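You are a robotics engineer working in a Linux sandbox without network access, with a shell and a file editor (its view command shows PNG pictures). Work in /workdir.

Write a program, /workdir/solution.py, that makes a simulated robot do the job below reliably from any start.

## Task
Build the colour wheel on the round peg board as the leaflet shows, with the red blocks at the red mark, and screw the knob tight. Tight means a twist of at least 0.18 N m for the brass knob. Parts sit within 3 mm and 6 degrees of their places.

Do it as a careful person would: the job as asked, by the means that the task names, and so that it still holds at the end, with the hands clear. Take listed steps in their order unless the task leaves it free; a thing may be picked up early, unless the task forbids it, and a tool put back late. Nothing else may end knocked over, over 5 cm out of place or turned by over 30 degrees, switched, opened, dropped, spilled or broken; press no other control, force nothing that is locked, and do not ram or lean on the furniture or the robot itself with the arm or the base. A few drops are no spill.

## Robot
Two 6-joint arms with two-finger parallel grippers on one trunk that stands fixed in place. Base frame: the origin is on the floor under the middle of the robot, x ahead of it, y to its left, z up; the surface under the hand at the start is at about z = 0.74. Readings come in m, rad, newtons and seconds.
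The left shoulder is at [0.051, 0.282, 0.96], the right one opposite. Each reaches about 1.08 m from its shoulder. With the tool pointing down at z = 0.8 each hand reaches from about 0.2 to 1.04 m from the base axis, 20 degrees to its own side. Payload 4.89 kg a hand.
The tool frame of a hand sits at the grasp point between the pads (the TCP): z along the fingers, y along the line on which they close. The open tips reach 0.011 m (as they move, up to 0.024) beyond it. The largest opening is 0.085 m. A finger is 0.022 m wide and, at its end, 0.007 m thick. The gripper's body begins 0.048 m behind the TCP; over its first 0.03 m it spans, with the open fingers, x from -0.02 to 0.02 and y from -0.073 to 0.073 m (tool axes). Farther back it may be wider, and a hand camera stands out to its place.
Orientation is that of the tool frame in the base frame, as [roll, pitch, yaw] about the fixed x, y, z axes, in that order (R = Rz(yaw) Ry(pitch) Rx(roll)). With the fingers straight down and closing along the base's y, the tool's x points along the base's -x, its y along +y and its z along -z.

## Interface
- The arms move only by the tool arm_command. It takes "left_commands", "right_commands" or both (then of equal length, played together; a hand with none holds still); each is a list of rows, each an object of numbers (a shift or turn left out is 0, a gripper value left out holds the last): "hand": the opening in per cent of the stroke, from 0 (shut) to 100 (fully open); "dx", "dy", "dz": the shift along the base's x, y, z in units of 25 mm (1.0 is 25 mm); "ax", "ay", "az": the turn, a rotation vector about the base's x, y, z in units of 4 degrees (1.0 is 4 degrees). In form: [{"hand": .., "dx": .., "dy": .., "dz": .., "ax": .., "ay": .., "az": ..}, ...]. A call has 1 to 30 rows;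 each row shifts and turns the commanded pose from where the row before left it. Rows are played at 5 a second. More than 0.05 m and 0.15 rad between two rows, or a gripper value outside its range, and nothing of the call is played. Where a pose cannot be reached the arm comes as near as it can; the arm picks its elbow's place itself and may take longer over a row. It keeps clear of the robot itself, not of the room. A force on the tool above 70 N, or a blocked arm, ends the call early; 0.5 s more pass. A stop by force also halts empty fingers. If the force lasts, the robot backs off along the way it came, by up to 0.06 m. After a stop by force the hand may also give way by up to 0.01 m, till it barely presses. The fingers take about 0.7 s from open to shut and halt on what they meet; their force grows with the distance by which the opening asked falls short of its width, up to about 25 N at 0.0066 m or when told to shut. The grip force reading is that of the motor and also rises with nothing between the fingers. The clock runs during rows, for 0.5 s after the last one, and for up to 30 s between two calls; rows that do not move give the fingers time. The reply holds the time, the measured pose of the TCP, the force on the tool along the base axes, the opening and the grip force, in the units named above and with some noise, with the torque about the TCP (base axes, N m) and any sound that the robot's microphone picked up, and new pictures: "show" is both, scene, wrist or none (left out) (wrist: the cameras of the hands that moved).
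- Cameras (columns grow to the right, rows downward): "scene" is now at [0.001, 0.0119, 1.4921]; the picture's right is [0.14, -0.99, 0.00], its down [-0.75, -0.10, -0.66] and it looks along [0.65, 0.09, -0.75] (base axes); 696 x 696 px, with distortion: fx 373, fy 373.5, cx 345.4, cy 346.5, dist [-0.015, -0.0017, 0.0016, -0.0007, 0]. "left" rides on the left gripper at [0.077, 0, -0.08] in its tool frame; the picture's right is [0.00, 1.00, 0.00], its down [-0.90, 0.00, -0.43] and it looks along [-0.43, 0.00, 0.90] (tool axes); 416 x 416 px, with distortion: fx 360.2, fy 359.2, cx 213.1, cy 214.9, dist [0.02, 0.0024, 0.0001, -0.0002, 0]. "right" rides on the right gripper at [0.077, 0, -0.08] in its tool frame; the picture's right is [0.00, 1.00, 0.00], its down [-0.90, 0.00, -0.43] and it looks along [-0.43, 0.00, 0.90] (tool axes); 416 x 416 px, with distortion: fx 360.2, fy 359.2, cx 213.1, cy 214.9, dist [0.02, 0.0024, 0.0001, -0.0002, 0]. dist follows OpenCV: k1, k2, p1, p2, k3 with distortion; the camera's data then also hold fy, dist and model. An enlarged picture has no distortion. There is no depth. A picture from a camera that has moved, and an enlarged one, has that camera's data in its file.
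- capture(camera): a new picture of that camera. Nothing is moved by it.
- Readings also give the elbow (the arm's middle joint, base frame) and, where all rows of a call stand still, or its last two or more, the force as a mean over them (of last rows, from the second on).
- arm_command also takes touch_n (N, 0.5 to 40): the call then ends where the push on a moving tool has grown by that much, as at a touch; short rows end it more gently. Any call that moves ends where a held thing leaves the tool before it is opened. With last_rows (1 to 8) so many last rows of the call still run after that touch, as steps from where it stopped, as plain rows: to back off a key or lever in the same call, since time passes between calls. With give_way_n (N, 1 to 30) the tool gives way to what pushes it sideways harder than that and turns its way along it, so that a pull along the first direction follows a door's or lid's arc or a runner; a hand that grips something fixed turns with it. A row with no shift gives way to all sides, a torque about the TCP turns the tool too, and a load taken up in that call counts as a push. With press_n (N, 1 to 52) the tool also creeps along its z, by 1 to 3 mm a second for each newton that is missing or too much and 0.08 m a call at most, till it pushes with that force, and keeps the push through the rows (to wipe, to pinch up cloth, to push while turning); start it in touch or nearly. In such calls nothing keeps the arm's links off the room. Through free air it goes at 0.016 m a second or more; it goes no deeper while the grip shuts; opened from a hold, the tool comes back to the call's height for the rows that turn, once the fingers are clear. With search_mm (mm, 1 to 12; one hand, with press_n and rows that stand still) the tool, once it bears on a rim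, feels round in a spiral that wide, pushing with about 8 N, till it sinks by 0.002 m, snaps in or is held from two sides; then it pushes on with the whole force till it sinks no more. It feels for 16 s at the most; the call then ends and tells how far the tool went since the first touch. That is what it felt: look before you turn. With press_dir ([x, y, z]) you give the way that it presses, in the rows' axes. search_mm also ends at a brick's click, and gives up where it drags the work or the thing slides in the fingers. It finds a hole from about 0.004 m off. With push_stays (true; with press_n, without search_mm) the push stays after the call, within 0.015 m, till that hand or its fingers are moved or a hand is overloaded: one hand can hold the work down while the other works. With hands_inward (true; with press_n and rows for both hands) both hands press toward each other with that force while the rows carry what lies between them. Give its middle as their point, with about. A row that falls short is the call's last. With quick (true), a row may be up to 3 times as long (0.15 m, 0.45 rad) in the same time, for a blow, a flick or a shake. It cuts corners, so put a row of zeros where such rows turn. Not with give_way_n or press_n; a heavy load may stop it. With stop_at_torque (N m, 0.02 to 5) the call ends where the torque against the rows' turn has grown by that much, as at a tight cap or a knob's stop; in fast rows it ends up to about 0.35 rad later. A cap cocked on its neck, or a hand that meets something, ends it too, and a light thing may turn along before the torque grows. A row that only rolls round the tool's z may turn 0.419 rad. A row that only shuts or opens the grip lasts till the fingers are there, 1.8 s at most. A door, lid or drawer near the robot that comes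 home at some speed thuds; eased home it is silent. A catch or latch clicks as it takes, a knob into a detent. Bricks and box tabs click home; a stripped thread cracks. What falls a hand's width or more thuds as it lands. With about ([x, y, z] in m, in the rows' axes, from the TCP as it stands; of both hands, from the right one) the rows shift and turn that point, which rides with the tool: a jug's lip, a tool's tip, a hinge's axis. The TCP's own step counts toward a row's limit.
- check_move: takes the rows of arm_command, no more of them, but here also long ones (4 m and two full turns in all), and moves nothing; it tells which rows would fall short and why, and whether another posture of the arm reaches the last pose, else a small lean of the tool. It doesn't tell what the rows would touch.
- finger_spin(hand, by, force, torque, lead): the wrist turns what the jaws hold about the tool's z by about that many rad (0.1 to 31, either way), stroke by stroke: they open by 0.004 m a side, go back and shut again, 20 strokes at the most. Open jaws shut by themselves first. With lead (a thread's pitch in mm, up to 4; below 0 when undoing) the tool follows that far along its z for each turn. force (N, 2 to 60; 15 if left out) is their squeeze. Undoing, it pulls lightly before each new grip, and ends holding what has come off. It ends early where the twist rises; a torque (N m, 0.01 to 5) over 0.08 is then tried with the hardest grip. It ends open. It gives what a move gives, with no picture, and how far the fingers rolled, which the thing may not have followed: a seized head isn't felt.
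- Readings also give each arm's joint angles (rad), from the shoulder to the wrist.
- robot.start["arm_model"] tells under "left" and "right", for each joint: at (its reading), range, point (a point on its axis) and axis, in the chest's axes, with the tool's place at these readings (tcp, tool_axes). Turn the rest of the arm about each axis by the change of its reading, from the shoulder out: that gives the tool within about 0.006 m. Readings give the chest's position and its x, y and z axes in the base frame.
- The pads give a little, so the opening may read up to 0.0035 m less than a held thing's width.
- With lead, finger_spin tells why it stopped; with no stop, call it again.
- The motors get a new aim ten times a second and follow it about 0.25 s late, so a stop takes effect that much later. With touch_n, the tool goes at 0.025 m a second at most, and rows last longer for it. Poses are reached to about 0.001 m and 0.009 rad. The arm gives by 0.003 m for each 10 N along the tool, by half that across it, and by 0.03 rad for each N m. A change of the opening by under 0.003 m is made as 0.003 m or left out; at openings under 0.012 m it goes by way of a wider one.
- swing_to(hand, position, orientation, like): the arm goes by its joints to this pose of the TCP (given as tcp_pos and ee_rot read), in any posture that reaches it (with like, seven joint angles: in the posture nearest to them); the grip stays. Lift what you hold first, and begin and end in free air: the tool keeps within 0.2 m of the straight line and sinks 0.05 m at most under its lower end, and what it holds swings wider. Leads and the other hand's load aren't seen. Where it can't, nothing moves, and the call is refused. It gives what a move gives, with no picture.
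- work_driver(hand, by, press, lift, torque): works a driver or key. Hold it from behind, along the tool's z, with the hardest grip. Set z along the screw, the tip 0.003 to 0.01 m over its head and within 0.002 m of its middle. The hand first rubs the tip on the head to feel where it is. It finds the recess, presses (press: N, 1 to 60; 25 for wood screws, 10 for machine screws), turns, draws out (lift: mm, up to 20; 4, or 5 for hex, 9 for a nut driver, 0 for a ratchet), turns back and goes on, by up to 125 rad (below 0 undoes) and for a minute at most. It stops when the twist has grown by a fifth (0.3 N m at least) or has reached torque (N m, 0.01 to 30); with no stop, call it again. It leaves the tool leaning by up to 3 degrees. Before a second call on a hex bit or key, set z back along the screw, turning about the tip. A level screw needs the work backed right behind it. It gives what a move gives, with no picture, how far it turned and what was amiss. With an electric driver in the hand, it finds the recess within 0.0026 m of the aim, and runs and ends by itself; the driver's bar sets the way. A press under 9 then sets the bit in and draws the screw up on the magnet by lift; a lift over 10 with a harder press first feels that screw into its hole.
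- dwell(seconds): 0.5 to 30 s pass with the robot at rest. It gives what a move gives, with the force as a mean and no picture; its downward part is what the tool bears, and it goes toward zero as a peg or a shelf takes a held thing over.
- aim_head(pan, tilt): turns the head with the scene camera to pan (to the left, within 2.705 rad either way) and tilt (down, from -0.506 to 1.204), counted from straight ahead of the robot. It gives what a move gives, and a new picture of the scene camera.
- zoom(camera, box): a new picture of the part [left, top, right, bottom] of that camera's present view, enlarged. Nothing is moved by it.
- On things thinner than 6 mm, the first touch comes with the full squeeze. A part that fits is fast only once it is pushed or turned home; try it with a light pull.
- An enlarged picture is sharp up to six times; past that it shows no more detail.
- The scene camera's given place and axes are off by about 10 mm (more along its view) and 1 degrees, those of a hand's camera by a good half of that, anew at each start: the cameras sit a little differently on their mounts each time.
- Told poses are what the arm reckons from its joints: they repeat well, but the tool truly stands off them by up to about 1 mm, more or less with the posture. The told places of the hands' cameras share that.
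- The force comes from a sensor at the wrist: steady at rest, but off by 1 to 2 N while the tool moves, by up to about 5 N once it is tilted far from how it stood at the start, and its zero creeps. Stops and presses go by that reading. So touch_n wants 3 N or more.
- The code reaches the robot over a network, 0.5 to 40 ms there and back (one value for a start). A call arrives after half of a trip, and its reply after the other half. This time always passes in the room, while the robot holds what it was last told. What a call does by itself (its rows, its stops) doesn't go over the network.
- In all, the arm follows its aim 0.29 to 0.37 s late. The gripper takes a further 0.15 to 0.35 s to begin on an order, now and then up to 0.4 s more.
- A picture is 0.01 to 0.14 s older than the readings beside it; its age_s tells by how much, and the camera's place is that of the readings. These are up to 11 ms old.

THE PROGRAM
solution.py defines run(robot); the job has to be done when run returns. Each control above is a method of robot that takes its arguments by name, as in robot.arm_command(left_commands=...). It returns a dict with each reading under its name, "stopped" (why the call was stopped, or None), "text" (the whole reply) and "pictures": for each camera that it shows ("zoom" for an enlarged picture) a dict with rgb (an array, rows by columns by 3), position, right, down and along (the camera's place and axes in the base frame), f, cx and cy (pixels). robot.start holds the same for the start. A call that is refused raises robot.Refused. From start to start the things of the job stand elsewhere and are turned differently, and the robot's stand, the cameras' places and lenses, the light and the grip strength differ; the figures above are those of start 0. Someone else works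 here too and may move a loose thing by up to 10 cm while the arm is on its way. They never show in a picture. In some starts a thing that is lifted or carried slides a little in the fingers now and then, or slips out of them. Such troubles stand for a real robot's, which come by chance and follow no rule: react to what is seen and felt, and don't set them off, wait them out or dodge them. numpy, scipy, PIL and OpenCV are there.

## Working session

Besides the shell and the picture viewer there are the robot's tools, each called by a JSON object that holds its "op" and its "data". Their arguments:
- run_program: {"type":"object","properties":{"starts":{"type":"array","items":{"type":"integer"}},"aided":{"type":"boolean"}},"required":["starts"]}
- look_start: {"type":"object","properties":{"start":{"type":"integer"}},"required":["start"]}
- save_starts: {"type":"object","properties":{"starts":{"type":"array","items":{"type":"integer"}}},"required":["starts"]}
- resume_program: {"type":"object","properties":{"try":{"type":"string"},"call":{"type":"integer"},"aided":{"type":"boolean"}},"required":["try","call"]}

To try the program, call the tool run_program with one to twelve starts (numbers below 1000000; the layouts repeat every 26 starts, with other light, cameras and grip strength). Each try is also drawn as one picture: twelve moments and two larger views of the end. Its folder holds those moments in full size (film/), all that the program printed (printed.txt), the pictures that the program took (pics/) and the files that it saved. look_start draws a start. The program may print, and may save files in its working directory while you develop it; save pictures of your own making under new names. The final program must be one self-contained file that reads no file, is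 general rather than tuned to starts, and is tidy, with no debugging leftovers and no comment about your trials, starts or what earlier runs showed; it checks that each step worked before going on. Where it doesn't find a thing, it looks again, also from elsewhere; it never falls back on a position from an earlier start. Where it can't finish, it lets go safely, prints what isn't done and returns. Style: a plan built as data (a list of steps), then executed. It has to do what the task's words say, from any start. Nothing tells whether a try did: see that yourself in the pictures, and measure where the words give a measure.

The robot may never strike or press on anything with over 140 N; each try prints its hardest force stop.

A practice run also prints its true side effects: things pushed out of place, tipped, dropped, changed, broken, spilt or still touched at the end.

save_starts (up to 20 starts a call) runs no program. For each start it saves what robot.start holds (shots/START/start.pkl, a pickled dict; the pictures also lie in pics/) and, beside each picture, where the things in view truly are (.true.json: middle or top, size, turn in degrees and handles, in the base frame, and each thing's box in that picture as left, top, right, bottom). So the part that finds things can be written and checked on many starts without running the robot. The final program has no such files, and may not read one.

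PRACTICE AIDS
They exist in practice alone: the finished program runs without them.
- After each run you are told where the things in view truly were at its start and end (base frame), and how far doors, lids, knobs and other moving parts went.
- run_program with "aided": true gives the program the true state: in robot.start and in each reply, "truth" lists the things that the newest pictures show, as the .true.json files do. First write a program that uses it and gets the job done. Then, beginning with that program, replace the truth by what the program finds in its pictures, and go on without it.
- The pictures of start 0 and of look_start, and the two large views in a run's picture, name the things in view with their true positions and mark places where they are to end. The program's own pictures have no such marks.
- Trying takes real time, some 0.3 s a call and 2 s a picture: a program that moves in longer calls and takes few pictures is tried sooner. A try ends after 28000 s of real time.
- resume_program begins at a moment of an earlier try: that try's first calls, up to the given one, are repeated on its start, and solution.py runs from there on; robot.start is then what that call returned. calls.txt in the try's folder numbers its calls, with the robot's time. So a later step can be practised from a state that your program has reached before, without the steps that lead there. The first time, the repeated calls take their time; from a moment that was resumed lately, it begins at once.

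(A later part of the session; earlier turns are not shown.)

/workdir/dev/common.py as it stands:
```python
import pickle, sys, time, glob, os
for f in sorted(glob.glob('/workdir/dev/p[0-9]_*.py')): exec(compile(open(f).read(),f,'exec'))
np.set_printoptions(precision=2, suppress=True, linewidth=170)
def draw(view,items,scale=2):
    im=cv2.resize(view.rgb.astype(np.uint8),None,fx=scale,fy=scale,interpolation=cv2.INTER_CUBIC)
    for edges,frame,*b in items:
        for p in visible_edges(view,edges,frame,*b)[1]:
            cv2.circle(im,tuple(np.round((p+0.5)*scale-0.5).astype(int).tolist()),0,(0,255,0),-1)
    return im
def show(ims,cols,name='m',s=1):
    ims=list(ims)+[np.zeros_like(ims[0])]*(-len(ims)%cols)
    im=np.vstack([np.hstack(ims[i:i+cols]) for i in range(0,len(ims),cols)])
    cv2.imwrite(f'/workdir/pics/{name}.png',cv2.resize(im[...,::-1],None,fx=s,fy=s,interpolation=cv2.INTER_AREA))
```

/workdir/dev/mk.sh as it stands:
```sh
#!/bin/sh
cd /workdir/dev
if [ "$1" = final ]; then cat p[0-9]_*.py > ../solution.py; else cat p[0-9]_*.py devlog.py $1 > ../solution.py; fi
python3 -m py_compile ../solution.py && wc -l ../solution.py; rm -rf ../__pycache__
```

```bash
cd /workdir/runs && grep -c 'insert True' 03[2367]*/log.txt | awk -F: '{s+=$2} END {print s}'; grep -H 'insert False' 0[23]*/log.txt | cut -c1-90; grep -H 'first touch' 03[2367]*/log.txt | cut -c1-150
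```

```text
646
026_start34/log.txt:[579 830s]   insert False 33.3 mm F [-0.2, -1.0, -1.4] aim-tool [0. 0.
026_start34/log.txt:[585 854s]   insert False 33.5 mm F [0.4, -0.8, -0.9] aim-tool [ 0. -0
026_start34/log.txt:[591 878s]   insert False 32.9 mm F [0.1, -0.5, -1.2] aim-tool [ 0.  0
026_start34/log.txt:[610 921s]   insert False 33.3 mm F [0.4, -1.4, -1.8] aim-tool [0. 0. 
026_start34/log.txt:[616 945s]   insert False 33.3 mm F [0.2, -1.0, -1.1] aim-tool [ 0. -0
026_start34/log.txt:[622 970s]   insert False 33.0 mm F [0.4, -0.9, -1.5] aim-tool [-0. -0
026_start34/log.txt:[641 1012s]   insert False 33.2 mm F [0.3, -0.9, -1.7] aim-tool [ 0.  
026_start34/log.txt:[647 1035s]   insert False 33.3 mm F [0.2, -1.1, -2.0] aim-tool [-0.  
026_start34/log.txt:[653 1060s]   insert False 33.4 mm F [0.4, -0.7, -1.8] aim-tool [-0.  
026_start34/log.txt:[672 1103s]   insert False 33.7 mm F [0.5, -0.8, -1.2] aim-tool [ 0.  
026_start34/log.txt:[678 1128s]   insert False 33.2 mm F [0.3, -1.0, -1.9] aim-tool [0. 0.
026_start34/log.txt:[684 1152s]   insert False 33.0 mm F [0.3, -0.8, -1.6] aim-tool [-0.  
026_start34/log.txt:[703 1197s]   insert False 33.2 mm F [-0.1, -1.1, -1.7] aim-tool [-0. 
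026_start34/log.txt:[709 1221s]   insert False 32.6 mm F [0.5, -1.1, -1.6] aim-tool [0. 0.
026_start34/log.txt:[715 1245s]   insert False 33.7 mm F [0.3, -1.2, -1.7] aim-tool [0. 0.
026_start34/log.txt:[734 1269s]   insert False 241.1 mm F [-0.5, 0.3, -0.6] aim-tool [ 0.3
026_start34/log.txt:[740 1295s]   insert False 32.8 mm F [1.0, -1.3, -1.6] aim-tool [ 0. -
026_start34/log.txt:[746 1319s]   insert False 32.6 mm F [1.4, -0.7, -1.4] aim-tool [0. 0.
026_start34/log.txt:[765 1365s]   insert False 34.2 mm F [-1.4, 0.9, 0.9] aim-tool [ 0. -0
026_start34/log.txt:[771 1389s]   insert False 33.6 mm F [-1.9, 1.0, 0.7] aim-tool [-0.  0
026_start34/log.txt:[777 1413s]   insert False 33.5 mm F [-2.3, 0.8, 1.4] aim-tool [0. 0. 
026_start34/log.txt:[796 1458s]   insert False 33.0 mm F [-1.8, 1.0, 0.5] aim-tool [ 0. -0
026_start34/log.txt:[802 1482s]   insert False 33.8 mm F [-1.8, 0.4, 0.6] aim-tool [-0.  0
026_start34/log.txt:[808 1506s]   insert False 33.8 mm F [-1.9, 0.3, 1.4] aim-tool [0. 0. 
026_start34/log.txt:[827 1551s]   insert False 33.4 mm F [0.4, -0.6, -1.4] aim-tool [0. 0.
026_start34/log.txt:[833 1575s]   insert False 33.7 mm F [0.3, -0.6, -1.8] aim-tool [-0.  
026_start34/log.txt:[839 1599s]   insert False 33.3 mm F [0.9, -0.9, -1.5] aim-tool [-0.  
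026_start34/log.txt:[858 1644s]   insert False 33.9 mm F [-1.6, 0.5, 1.4] aim-tool [0. 0. 
026_start34/log.txt:[864 1668s]   insert False 34.0 mm F [-2.2, 0.3, 1.4] aim-tool [0. 0. 
026_start34/log.txt:[870 1692s]   insert False 33.5 mm F [-2.1, 0.3, 1.2] aim-tool [-0. -0
026_start34/log.txt:[1421 2534s]   insert False 86.8 mm F [-0.4, -1.3, -1.1] aim-tool [ 0.
026_start34/log.txt:[1427 2548s]   insert False 85.9 mm F [-0.2, -0.7, -0.8] aim-tool [ 0.
026_start34/log.txt:[1433 2567s]   insert False 85.4 mm F [-0.1, -1.2, -1.2] aim-tool [0.2
026_start34/log.txt:[1452 2599s]   insert False 85.4 mm F [-1.6, -0.8, 0.0] aim-tool [ 0. 
026_start34/log.txt:[1458 2613s]   insert False 85.3 mm F [-1.0, -1.0, 0.2] aim-tool [-0.5
026_start34/log.txt:[1464 2627s]   insert False 85.4 mm F [-1.0, -0.3, 0.0] aim-tool [-0.1
026_start34/log.txt:[1483 2663s]   insert False 85.2 mm F [-0.6, -0.9, -0.4] aim-tool [0.6
026_start34/log.txt:[1489 2678s]   insert False 85.6 mm F [-0.7, -0.7, -0.1] aim-tool [-0.
026_start34/log.txt:[1495 2693s]   insert False 85.8 mm F [-0.9, -0.7, -0.4] aim-tool [0.3
026_start34/log.txt:[1514 2727s]   insert False 85.8 mm F [-1.0, -1.1, -0.1] aim-tool [-0.
026_start34/log.txt:[1520 2742s]   insert False 85.6 mm F [-1.2, -1.1, -0.1] aim-tool [0.1
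026_start34/log.txt:[1526 2757s]   insert False 85.5 mm F [-0.6, -1.3, -0.3] aim-tool [-0.
026_start34/log.txt:[1545 2790s]   insert False 85.8 mm F [-0.6, -1.2, -0.2] aim-tool [ 0.
026_start34/log.txt:[1551 2805s]   insert False 86.2 mm F [-1.4, -1.4, -0.4] aim-tool [-0.
026_start34/log.txt:[1557 2819s]   insert False 86.4 mm F [-0.9, -1.0, -0.1] aim-tool [ 0.
026_start34/log.txt:[1576 2860s]   insert False 82.4 mm F [-1.0, -1.3, -0.3] aim-tool [ 0.
026_start34/log.txt:[1582 2866s]   insert False 191.3 mm F [-0.4, -1.8, -0.4] aim-tool [-0
026_start34/log.txt:[1588 2882s]   insert False 85.7 mm F [-0.8, -0.8, -0.5] aim-tool [0.0
026_start34/log.txt:[1607 2928s]   insert False 85.1 mm F [-0.9, -1.1, -0.3] aim-tool [-0.
026_start34/log.txt:[1613 2933s]   insert False 189.6 mm F [-1.2, -1.5, 0.0] aim-tool [-0.
026_start34/log.txt:[1619 2960s]   insert False 81.1 mm F [-1.5, -1.3, -0.1] aim-tool [-0.
026_start34/log.txt:[1638 2994s]   insert False 85.9 mm F [-1.7, -1.3, -0.1] aim-tool [-0.
026_start34/log.txt:[1644 3009s]   insert False 86.3 mm F [-1.2, -1.1, -0.8] aim-tool [-0.
026_start34/log.txt:[1650 3024s]   insert False 86.4 mm F [-1.3, -1.5, 0.1] aim-tool [-0. 
026_start34/log.txt:[1669 3058s]   insert False 85.6 mm F [-1.8, -0.8, 0.3] aim-tool [-0. 
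026_start34/log.txt:[1675 3083s]   insert False 82.3 mm F [-1.6, -0.9, 0.3] aim-tool [0. 0
026_start34/log.txt:[1681 3098s]   insert False 86.3 mm F [-2.3, -1.2, 0.4] aim-tool [-0.0
026_start36/log.txt:[1189 1753s]   insert False 32.7 mm F [1.8, -1.8, 0.3] aim-tool [0. 0.
026_start36/log.txt:[1195 1768s]   insert False 36.8 mm F [1.7, -2.0, 0.6] aim-tool [-0.08
026_start36/log.txt:[1201 1792s]   insert False 33.0 mm F [1.7, -1.8, 0.9] aim-tool [-0. -
026_start36/log.txt:[1220 1836s]   insert False 33.2 mm F [0.7, -0.3, 0.0] aim-tool [ 0. -
026_start36/log.txt:[1226 1860s]   insert False 33.1 mm F [0.7, 0.2, 0.0] aim-tool [ 0. -0
026_start36/log.txt:[1232 1883s]   insert False 33.2 mm F [0.5, -0.3, -0.5] aim-tool [-0. 
026_start36/log.txt:[1253 1928s]   insert False 32.2 mm F [1.3, -1.7, 0.6] aim-tool [0. 0.
026_start36/log.txt:[1259 1952s]   insert False 33.3 mm F [2.1, -1.9, 0.9] aim-tool [-0. -
026_start36/log.txt:[1265 1976s]   insert False 33.6 mm F [1.5, -1.5, 0.4] aim-tool [-0.  
026_start36/log.txt:[1371 2132s]   insert False 85.9 mm F [0.6, -0.8, -1.1] aim-tool [ 0.0
026_start36/log.txt:[1377 2150s]   insert False 86.6 mm F [1.1, 0.0, -2.0] aim-tool [ 0.09
026_start36/log.txt:[1383 2164s]   insert False 85.8 mm F [0.6, -0.1, -1.5] aim-tool [-0.0
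026_start36/log.txt:[1402 2195s]   insert False 86.6 mm F [1.0, -1.2, -1.2] aim-tool [-0.2
026_start36/log.txt:[1408 2209s]   insert False 86.8 mm F [0.9, -1.2, -1.4] aim-tool [ 0.1
026_start36/log.txt:[1414 2223s]   insert False 85.9 mm F [1.2, -1.0, -1.2] aim-tool [ 0. 
026_start36/log.txt:[1433 2257s]   insert False 86.4 mm F [0.6, -0.9, -1.3] aim-tool [ 0.0
026_start36/log.txt:[1439 2271s]   insert False 86.5 mm F [0.7, -1.3, -0.8] aim-tool [ 0.2
026_start36/log.txt:[1445 2285s]   insert False 85.7 mm F [0.8, -1.4, -1.1] aim-tool [-0.1
026_start36/log.txt:[1479 2338s]   insert False 85.9 mm F [0.6, -0.9, -1.1] aim-tool [ 0.3
026_start36/log.txt:[1485 2352s]   insert False 85.7 mm F [0.6, -1.7, -1.4] aim-tool [0.16
026_start36/log.txt:[1491 2366s]   insert False 85.8 mm F [0.8, -1.4, -1.1] aim-tool [0.17
026_start36/log.txt:[1510 2398s]   insert False 85.6 mm F [0.5, -0.8, -1.2] aim-tool [0.04
026_start36/log.txt:[1516 2412s]   insert False 86.2 mm F [0.4, -1.0, -1.2] aim-tool [-0.0
026_start36/log.txt:[1522 2426s]   insert False 85.7 mm F [0.1, -0.9, -0.9] aim-tool [-0.2
026_start36/log.txt:[1541 2459s]   insert False 85.3 mm F [0.5, -1.6, -1.5] aim-tool [ 0.0
026_start36/log.txt:[1547 2474s]   insert False 85.9 mm F [0.9, -1.4, -1.6] aim-tool [-0.0
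026_start36/log.txt:[1553 2488s]   insert False 86.0 mm F [0.5, -0.9, -1.5] aim-tool [-0.1
026_start36/log.txt:[1572 2534s]   insert False 82.3 mm F [0.7, -1.3, -1.4] aim-tool [0. 0
026_start36/log.txt:[1578 2558s]   insert False 82.6 mm F [0.4, -0.8, -1.2] aim-tool [ 0. 
026_start36/log.txt:[1584 2582s]   insert False 85.6 mm F [1.0, -0.8, -1.4] aim-tool [0.  
026_start36/log.txt:[1603 2629s]   insert False 82.2 mm F [1.1, -0.6, -1.0] aim-tool [-0. 
026_start36/log.txt:[1609 2655s]   insert False 80.8 mm F [1.7, -1.0, -0.6] aim-tool [0. 0
026_start36/log.txt:[1615 2680s]   insert False 82.0 mm F [0.6, -0.7, -0.5] aim-tool [-0. 
026_start36/log.txt:[1634 2713s]   insert False 85.2 mm F [0.5, -0.7, -1.3] aim-tool [ 0.2
026_start36/log.txt:[1640 2738s]   insert False 85.6 mm F [1.3, -0.8, -1.8] aim-tool [0. 0
026_start36/log.txt:[1646 2764s]   insert False 80.9 mm F [1.0, 0.2, -1.5] aim-tool [ 0.  
026_start36/log.txt:[1665 2796s]   insert False 86.3 mm F [0.7, -1.2, -1.6] aim-tool [ 0.0
026_start36/log.txt:[1671 2808s]   insert False 85.7 mm F [0.8, -1.4, -1.9] aim-tool [0.02
026_start36/log.txt:[1677 2823s]   insert False 85.6 mm F [0.7, -1.1, -1.1] aim-tool [0.66
026_start37/log.txt:[396 580s]   insert False 33.3 mm F [-0.3, 0.5, -0.4] aim-tool [0. 0. 
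028_start52/log.txt:[380 576s]   insert False 32.9 mm F [1.8, 0.3, -0.6] aim-tool [-0.  0.
028_start52/log.txt:[386 600s]   insert False 32.9 mm F [1.8, 0.4, -0.9] aim-tool [-0.  0.
028_start52/log.txt:[392 609s]   insert False 37.1 mm F [1.9, 0.8, -0.6] aim-tool [-0.05 -
028_start55/log.txt:[354 530s]   insert False 33.2 mm F [1.4, 1.0, 1.9] aim-tool [0. 0. 0.
028_start55/log.txt:[360 546s]   insert False 36.5 mm F [1.3, 0.6, 1.0] aim-tool [-0.12 -0
028_start55/log.txt:[366 559s]   insert False 36.9 mm F [1.2, 0.6, 1.4] aim-tool [-0.02 -0
030_start12/log.txt:[219 345s]   insert False 24.2 mm F [0.9, -0.1, -0.8] aim-tool [-0.14 
030_start15/log.txt:[223 334s]   insert False 33.3 mm F [0.7, 0.9, -0.3] aim-tool [-0.  0.
033_start141/log.txt:[249 381s]   insert False 32.6 mm F [-0.7, 0.6, 0.6] aim-tool [ 0. -0
033_start141/log.txt:[282 436s]   insert False 36.6 mm F [0.9, -0.4, 0.2] aim-tool [ 0.04 
033_start141/log.txt:[346 566s]   insert False 31.9 mm F [-0.2, 0.1, 0.6] aim-tool [ 0.  0
034_start156/log.txt:[96 140s]   insert False 239.4 mm F [0.0, 1.0, -0.4] aim-tool [ 0.43 
034_start156/log.txt:[142 212s]   insert False 239.2 mm F [0.0, -0.9, -0.2] aim-tool [-0. 
034_start156/log.txt:[277 414s]   insert False 220.8 mm F [-0.1, 0.4, 0.1] aim-tool [ 0. -
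034_start156/log.txt:[339 538s]   insert False 31.4 mm F [-0.3, 0.2, -0.3] aim-tool [ 0. -
034_start156/log.txt:[367 584s]   insert False 228.4 mm F [0.1, 0.0, -0.5] aim-tool [0.12 
034_start156/log.txt:[398 637s]   insert False 228.7 mm F [0.2, -1.4, -0.3] aim-tool [-0.0
034_start156/log.txt:[470 760s]   insert False 196.6 mm F [0.2, 0.1, -0.1] aim-tool [ 0.15
034_start159/log.txt:[90 126s]   insert False 238.9 mm F [-1.2, -0.3, -1.9] aim-tool [-0.2
034_start159/log.txt:[173 251s]   insert False 238.8 mm F [0.9, 0.1, -0.2] aim-tool [0.28 
034_start159/log.txt:[330 494s]   insert False 228.1 mm F [0.5, -0.3, 0.0] aim-tool [-0.08
034_start159/log.txt:[411 640s]   insert False 229.5 mm F [0.8, -0.8, 0.0] aim-tool [-0.26
034_start159/log.txt:[462 718s]   insert False 232.2 mm F [0.7, -0.6, -0.8] aim-tool [ 0.3
034_start159/log.txt:[552 868s]   insert False 206.9 mm F [0.1, -0.6, -0.2] aim-tool [ 0.0
034_start163/log.txt:[93 129s]   insert False 241.4 mm F [0.3, -1.1, -0.3] aim-tool [-0.32
034_start163/log.txt:[150 215s]   insert False 237.3 mm F [0.3, 0.4, 0.3] aim-tool [-0.24 
035_start161/log.txt:[385 537s]   insert False 19.2 mm F [1.0, 0.3, 0.6] aim-tool [ 0. -0.
035_start161/log.txt:[556 839s]   insert False 31.7 mm F [-0.1, -0.3, -0.5] aim-tool [ 0. 
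035_start161/log.txt:[626 974s]   insert False 36.4 mm F [1.3, 0.7, 0.6] aim-tool [ 0.16 -
035_start163/log.txt:[219 319s]   insert False 25.2 mm F [0.4, -0.5, 2.1] aim-tool [ 0.22 
036_start163/log.txt:[237 378s]   insert False 19.9 mm F [-0.3, 0.8, -0.2] aim-tool [-0.  
036_start163/log.txt:[368 600s]   insert False 33.9 mm F [3.1, -1.3, 0.5] aim-tool [ 0. -0
036_start168/log.txt:[120 194s]   insert False 19.2 mm F [0.4, 1.0, -1.1] aim-tool [ 0.  0
036_start168/log.txt:[390 684s]   insert False 32.8 mm F [-0.1, 2.8, 1.9] aim-tool [ 0. -0
037_start183/log.txt:[299 477s]   insert False 33.0 mm F [1.9, 0.7, 0.8] aim-tool [ 0. -0.
037_start183/log.txt:[305 500s]   insert False 32.6 mm F [1.6, 1.0, 0.5] aim-tool [-0.  0.
037_start183/log.txt:[311 524s]   insert False 32.7 mm F [2.3, 0.7, 1.1] aim-tool [-0.  0.
037_start197/log.txt:[259 414s]   insert False 32.2 mm F [0.2, -0.3, -1.1] aim-tool [0. 0.
032_start130/log.txt:[120 172s] TEXT ['the left tool went since the first touch: [-0.0004, 0.0002, -0.0066]']
032_start130/log.txt:[234 346s] TEXT ['the left tool went since the first touch: [0.0, -0.0001, -0.0066]']
032_start132/log.txt:[94 132s] TEXT ['the left tool went since the first touch: [-0.0041, 0.0012, -0.0003]']
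032_start132/log.txt:[164 247s] TEXT ['the left tool went since the first touch: [0.0002, 0.0041, -0.0005]']
032_start134/log.txt:[263 380s] TEXT ['the left tool went since the first touch: [-0.0016, -0.0011, 0.0001]']
032_start134/log.txt:[291 436s] TEXT ['the right tool went since the first touch: [-0.0015, -0.0011, 0.0003]']
032_start135/log.txt:[108 154s] TEXT ['the left tool went since the first touch: [-0.0004, -0.0002, -0.0069]']
032_start135/log.txt:[258 396s] TEXT ['the right tool went since the first touch: [-0.0025, 0.0002, -0.0012]']
032_start135/log.txt:[301 490s] TEXT ['the left tool went since the first touch: [-0.0007, -0.0004, -0.0072]']
033_start138/log.txt:[207 276s] TEXT ['the left tool went since the first touch: [-0.0008, -0.0004, -0.0071]']
033_start140/log.txt:[341 522s] TEXT ['the left tool went since the first touch: [-0.0032, 0.0007, -0.0011]']
033_start141/log.txt:[140 196s] TEXT ['the left tool went since the first touch: [-0.0074, 0.0047, -0.0003]']
033_start141/log.txt:[248 363s] TEXT ['the left tool went since the first touch: [-0.0014, 0.0008, -0.001]']
033_start141/log.txt:[281 429s] TEXT ['the left tool went since the first touch: [-0.003, 0.0029, -0.01]']
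033_start141/log.txt:[345 548s] TEXT ['the left tool went since the first touch: [-0.0006, 0.0025, -0.0004]']
033_start141/log.txt:[351 571s] TEXT ['the left tool went since the first touch: [-0.0011, -0.0001, -0.0074]']
033_start142/log.txt:[95 133s] TEXT ['the left tool went since the first touch: [-0.0003, 0.0, -0.0068]']
033_start142/log.txt:[135 198s] TEXT ['the left tool went since the first touch: [-0.0008, 0.0002, -0.0071]']
033_start142/log.txt:[149 220s] TEXT ['the left tool went since the first touch: [-0.001, 0.0, -0.0071]']
033_start142/log.txt:[183 271s] TEXT ['the left tool went since the first touch: [-0.0027, 0.0028, -0.0003]']
033_start143/log.txt:[234 353s] TEXT ['the left tool went since the first touch: [-0.0019, 0.0005, 0.0001]']
033_start143/log.txt:[290 456s] TEXT ['the left tool went since the first touch: [-0.0005, 0.0003, -0.0067]']
033_start144/log.txt:[210 298s] TEXT ['the right tool went since the first touch: [-0.0002, 0.0002, -0.0066]']
033_start145/log.txt:[146 210s] TEXT ['the left tool went since the first touch: [-0.0009, 0.0001, -0.0072]']
033_start145/log.txt:[300 479s] TEXT ['the right tool went since the first touch: [-0.0021, -0.0022, -0.0003]']
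036_start159/log.txt:[271 362s] TEXT ['the left tool went since the first touch: [-0.0004, 0.0003, -0.0064]']
036_start159/log.txt:[443 628s] TEXT ['the left tool went since the first touch: [0.0011, 0.0009, 0.0002]']
036_start163/log.txt:[176 249s] TEXT ['the left tool went since the first touch: [-0.0043, 0.0002, -0.0031]']
036_start163/log.txt:[191 291s] TEXT ['the left tool went since the first touch: [-0.0007, 0.0003, -0.0069]']
036_start163/log.txt:[236 359s] TEXT ['the left tool went since the first touch: [0.0001, 0.0033, -0.0009]']
036_start163/log.txt:[351 550s] TEXT ['the left tool went since the first touch: [-0.0021, 0.0004, 0.0002]']
036_start163/log.txt:[367 582s] TEXT ['the right tool went since the first touch: [-0.0026, 0.0016, -0.0011]']
036_start168/log.txt:[119 176s] TEXT ['the left tool went since the first touch: [0.0019, 0.0012, -0.001]']
036_start168/log.txt:[125 199s] TEXT ['the left tool went since the first touch: [0.0002, 0.0007, -0.0168]']
036_start168/log.txt:[206 350s] TEXT ['the left tool went since the first touch: [-0.0006, 0.0, -0.0068]']
036_start168/log.txt:[263 432s] TEXT ['the left tool went since the first touch: [-0.0022, -0.0007, -0.0026]']
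036_start168/log.txt:[389 665s] TEXT ['the left tool went since the first touch: [-0.0022, -0.0003, -0.001]']
037_start183/log.txt:[298 459s] TEXT ['the left tool went since the first touch: [0.0014, 0.0001, -0.0008]']
037_start183/log.txt:[304 482s] TEXT ['the left tool went since the first touch: [0.0018, 0.0001, -0.0007]']
037_start183/log.txt:[310 505s] TEXT ['the left tool went since the first touch: [0.0014, -0.0006, -0.0002]']
037_start184/log.txt:[155 227s] TEXT ['the right tool went since the first touch: [-0.0043, -0.002, -0.0013]']
037_start184/log.txt:[250 382s] TEXT ['the left tool went since the first touch: [-0.0022, 0.0004, -0.0001]']
037_start184/log.txt:[316 494s] TEXT ['the right tool went since the first touch: [-0.0005, 0.0001, -0.0175]']
037_start184/log.txt:[337 527s] TEXT ['the left tool went since the first touch: [-0.002, 0.0009, 0.0003]']
037_start185/log.txt:[130 193s] TEXT ['the left tool went since the first touch: [-0.0008, 0.0001, 0.0002]']
037_start186/log.txt:[164 240s] TEXT ['the left tool went since the first touch: [-0.0007, 0.0002, -0.0068]']
037_start186/log.txt:[178 265s] TEXT ['the left tool went since the first touch: [-0.0023, 0.001, -0.0011]']
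037_start190/log.txt:[159 217s] TEXT ['the left tool went since the first touch: [-0.0001, 0.0001, -0.0066]']
037_start190/log.txt:[173 237s] TEXT ['the left tool went since the first touch: [-0.0002, -0.0008, -0.0001]']
037_start191/log.txt:[139 194s] TEXT ['the left tool went since the first touch: [-0.0008, 0.0001, -0.0073]']
037_start191/log.txt:[243 372s] TEXT ['the left tool went since the first touch: [-0.0015, -0.0012, 0.0001]']
037_start191/log.txt:[325 527s] TEXT ['the left tool went since the first touch: [-0.0012, 0.0011, 0.0001]']
037_start195/log.txt:[133 203s] TEXT ['the left tool went since the first touch: [-0.0001, 0.0012, -0.0003]']
037_start196/log.txt:[342 550s] TEXT ['the right tool went since the first touch: [-0.0002, 0.0011, -0.0003]']
037_start197/log.txt:[258 396s] TEXT ['the right tool went since the first touch: [0.0008, 0.0015, -0.0007]']
```

```bash
cd /workdir/dev && cat rp.py | head -40; python3 rp.py 037_start183 286 336 4 1.0 | tail -3
```

```text
from common import *
def load(run):
    L=[l for f in sorted(glob.glob(sorted(glob.glob(f'/workdir/runs/{run}*'))[0]+'/views*.pkl')) for l in pickle.load(open(f,'rb'))]
    for l in L:
        if l['pic']['rgb'].ndim<3: l['pic']['rgb']=cv2.imdecode(l['pic']['rgb'],1)
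    return L
def rebuild(l):
    sn=l['snap']; w=World(); w.level,w.board=sn['level'],sn['board']
    w.parts=[w.named(n) for n,_,_ in sn['parts']]
    for p,(_,f,z) in zip(w.parts,sn['parts']): p.frame,p.seated=f,z
    if l['cam']=='scene': return w,View(l['pic'],np.eye(4)),None
    h=l['cam']; s=l['state']; m,white,held,hold,aim=sn['hands'][h=='right']
    tool=pose(s[h+'_tcp_pos'],Rotation.from_euler('xyz',s[h+'_ee_rot']).as_matrix()); gap=s[h+'_finger_gap']
    sc=fingers(tool,gap)
    v=View(l['pic'],m,sc,white); v.tool,v.gap,v.hold=tool,gap,hold
    return w,v,held and w.named(held)
def label(im,t): cv2.putText(im,t,(4,18),0,0.6,(255,255,0),2); return im
if __name__=='__main__':
    L=load(sys.argv[1]); a,b=int(sys.argv[2]),int(sys.argv[3]); ims=[]; sc=float(sys.argv[5]) if len(sys.argv)>5 else 1
    for i,l in enumerate(L):
        if a<=l['n']<=b and l['cam']!='scene':
            w,v,held=rebuild(l); it=[(s.edges,f) for s,f in w.bodies()]+[(RIM_AND_MARK,w.board)]+([(held.kind.solid.edges,v.tool@v.hold)] if held else [])
            ims.append(label(draw(v,it if len(sys.argv)<7 else [],1),'%d %s'%(l['n'],l['cam'][0])))
    show(ims,int(sys.argv[4]),s=sc)
```

```bash
cd /workdir/dev && ./mk.sh final && cmp /tmp/final.py ../solution.py && cp ../solution.py old/final_v1.py && tail -40 ../solution.py
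```

```text
1992 ../solution.py
                self.leave(hand, max(hand.gap + OPEN_TO_LEAVE, 20 * MM))
        with suppress(Mishap):
            self.stand_clear()


PLAN = [
    ("find the board", Builder.locate_board),
    ("chart the table", Builder.chart_table),
    ("calibrate the left camera", Builder.calibrate, "left"),
    ("chart the table anew", Builder.chart_table),
    ("calibrate the right camera", Builder.calibrate, "right"),
    ("find the parts", Builder.survey),
    *((f"fit the {part.name}", Builder.fit, part.name) for part in kit()),
    ("screw the knob tight", Builder.screw_tight, "brass knob"),
    ("check the wheel", Builder.inspect),
    ("stand clear", Builder.stand_clear),
]


def perform(builder, title, step, *arguments):
    """Does one step of the plan, and begins it again after a mishap."""
    for _ in range(TRIES):
        try:
            return step(builder, *arguments)
        except Mishap as mishap:
            print(f"{title}: {mishap}")
            builder.world.in_doubt = True
    raise Unfinished("it went wrong too often")


def run(robot):
    builder = Builder(robot)
    for index, row in enumerate(PLAN):
        try:
            perform(builder, *row)
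        except Exception as reason:
            builder.give_up()
            print(f"Stopped: {reason}. Not done: " + "; ".join(title for title, *_ in PLAN[index:]))
            return
    print("The wheel is built and the knob is tight.")
```

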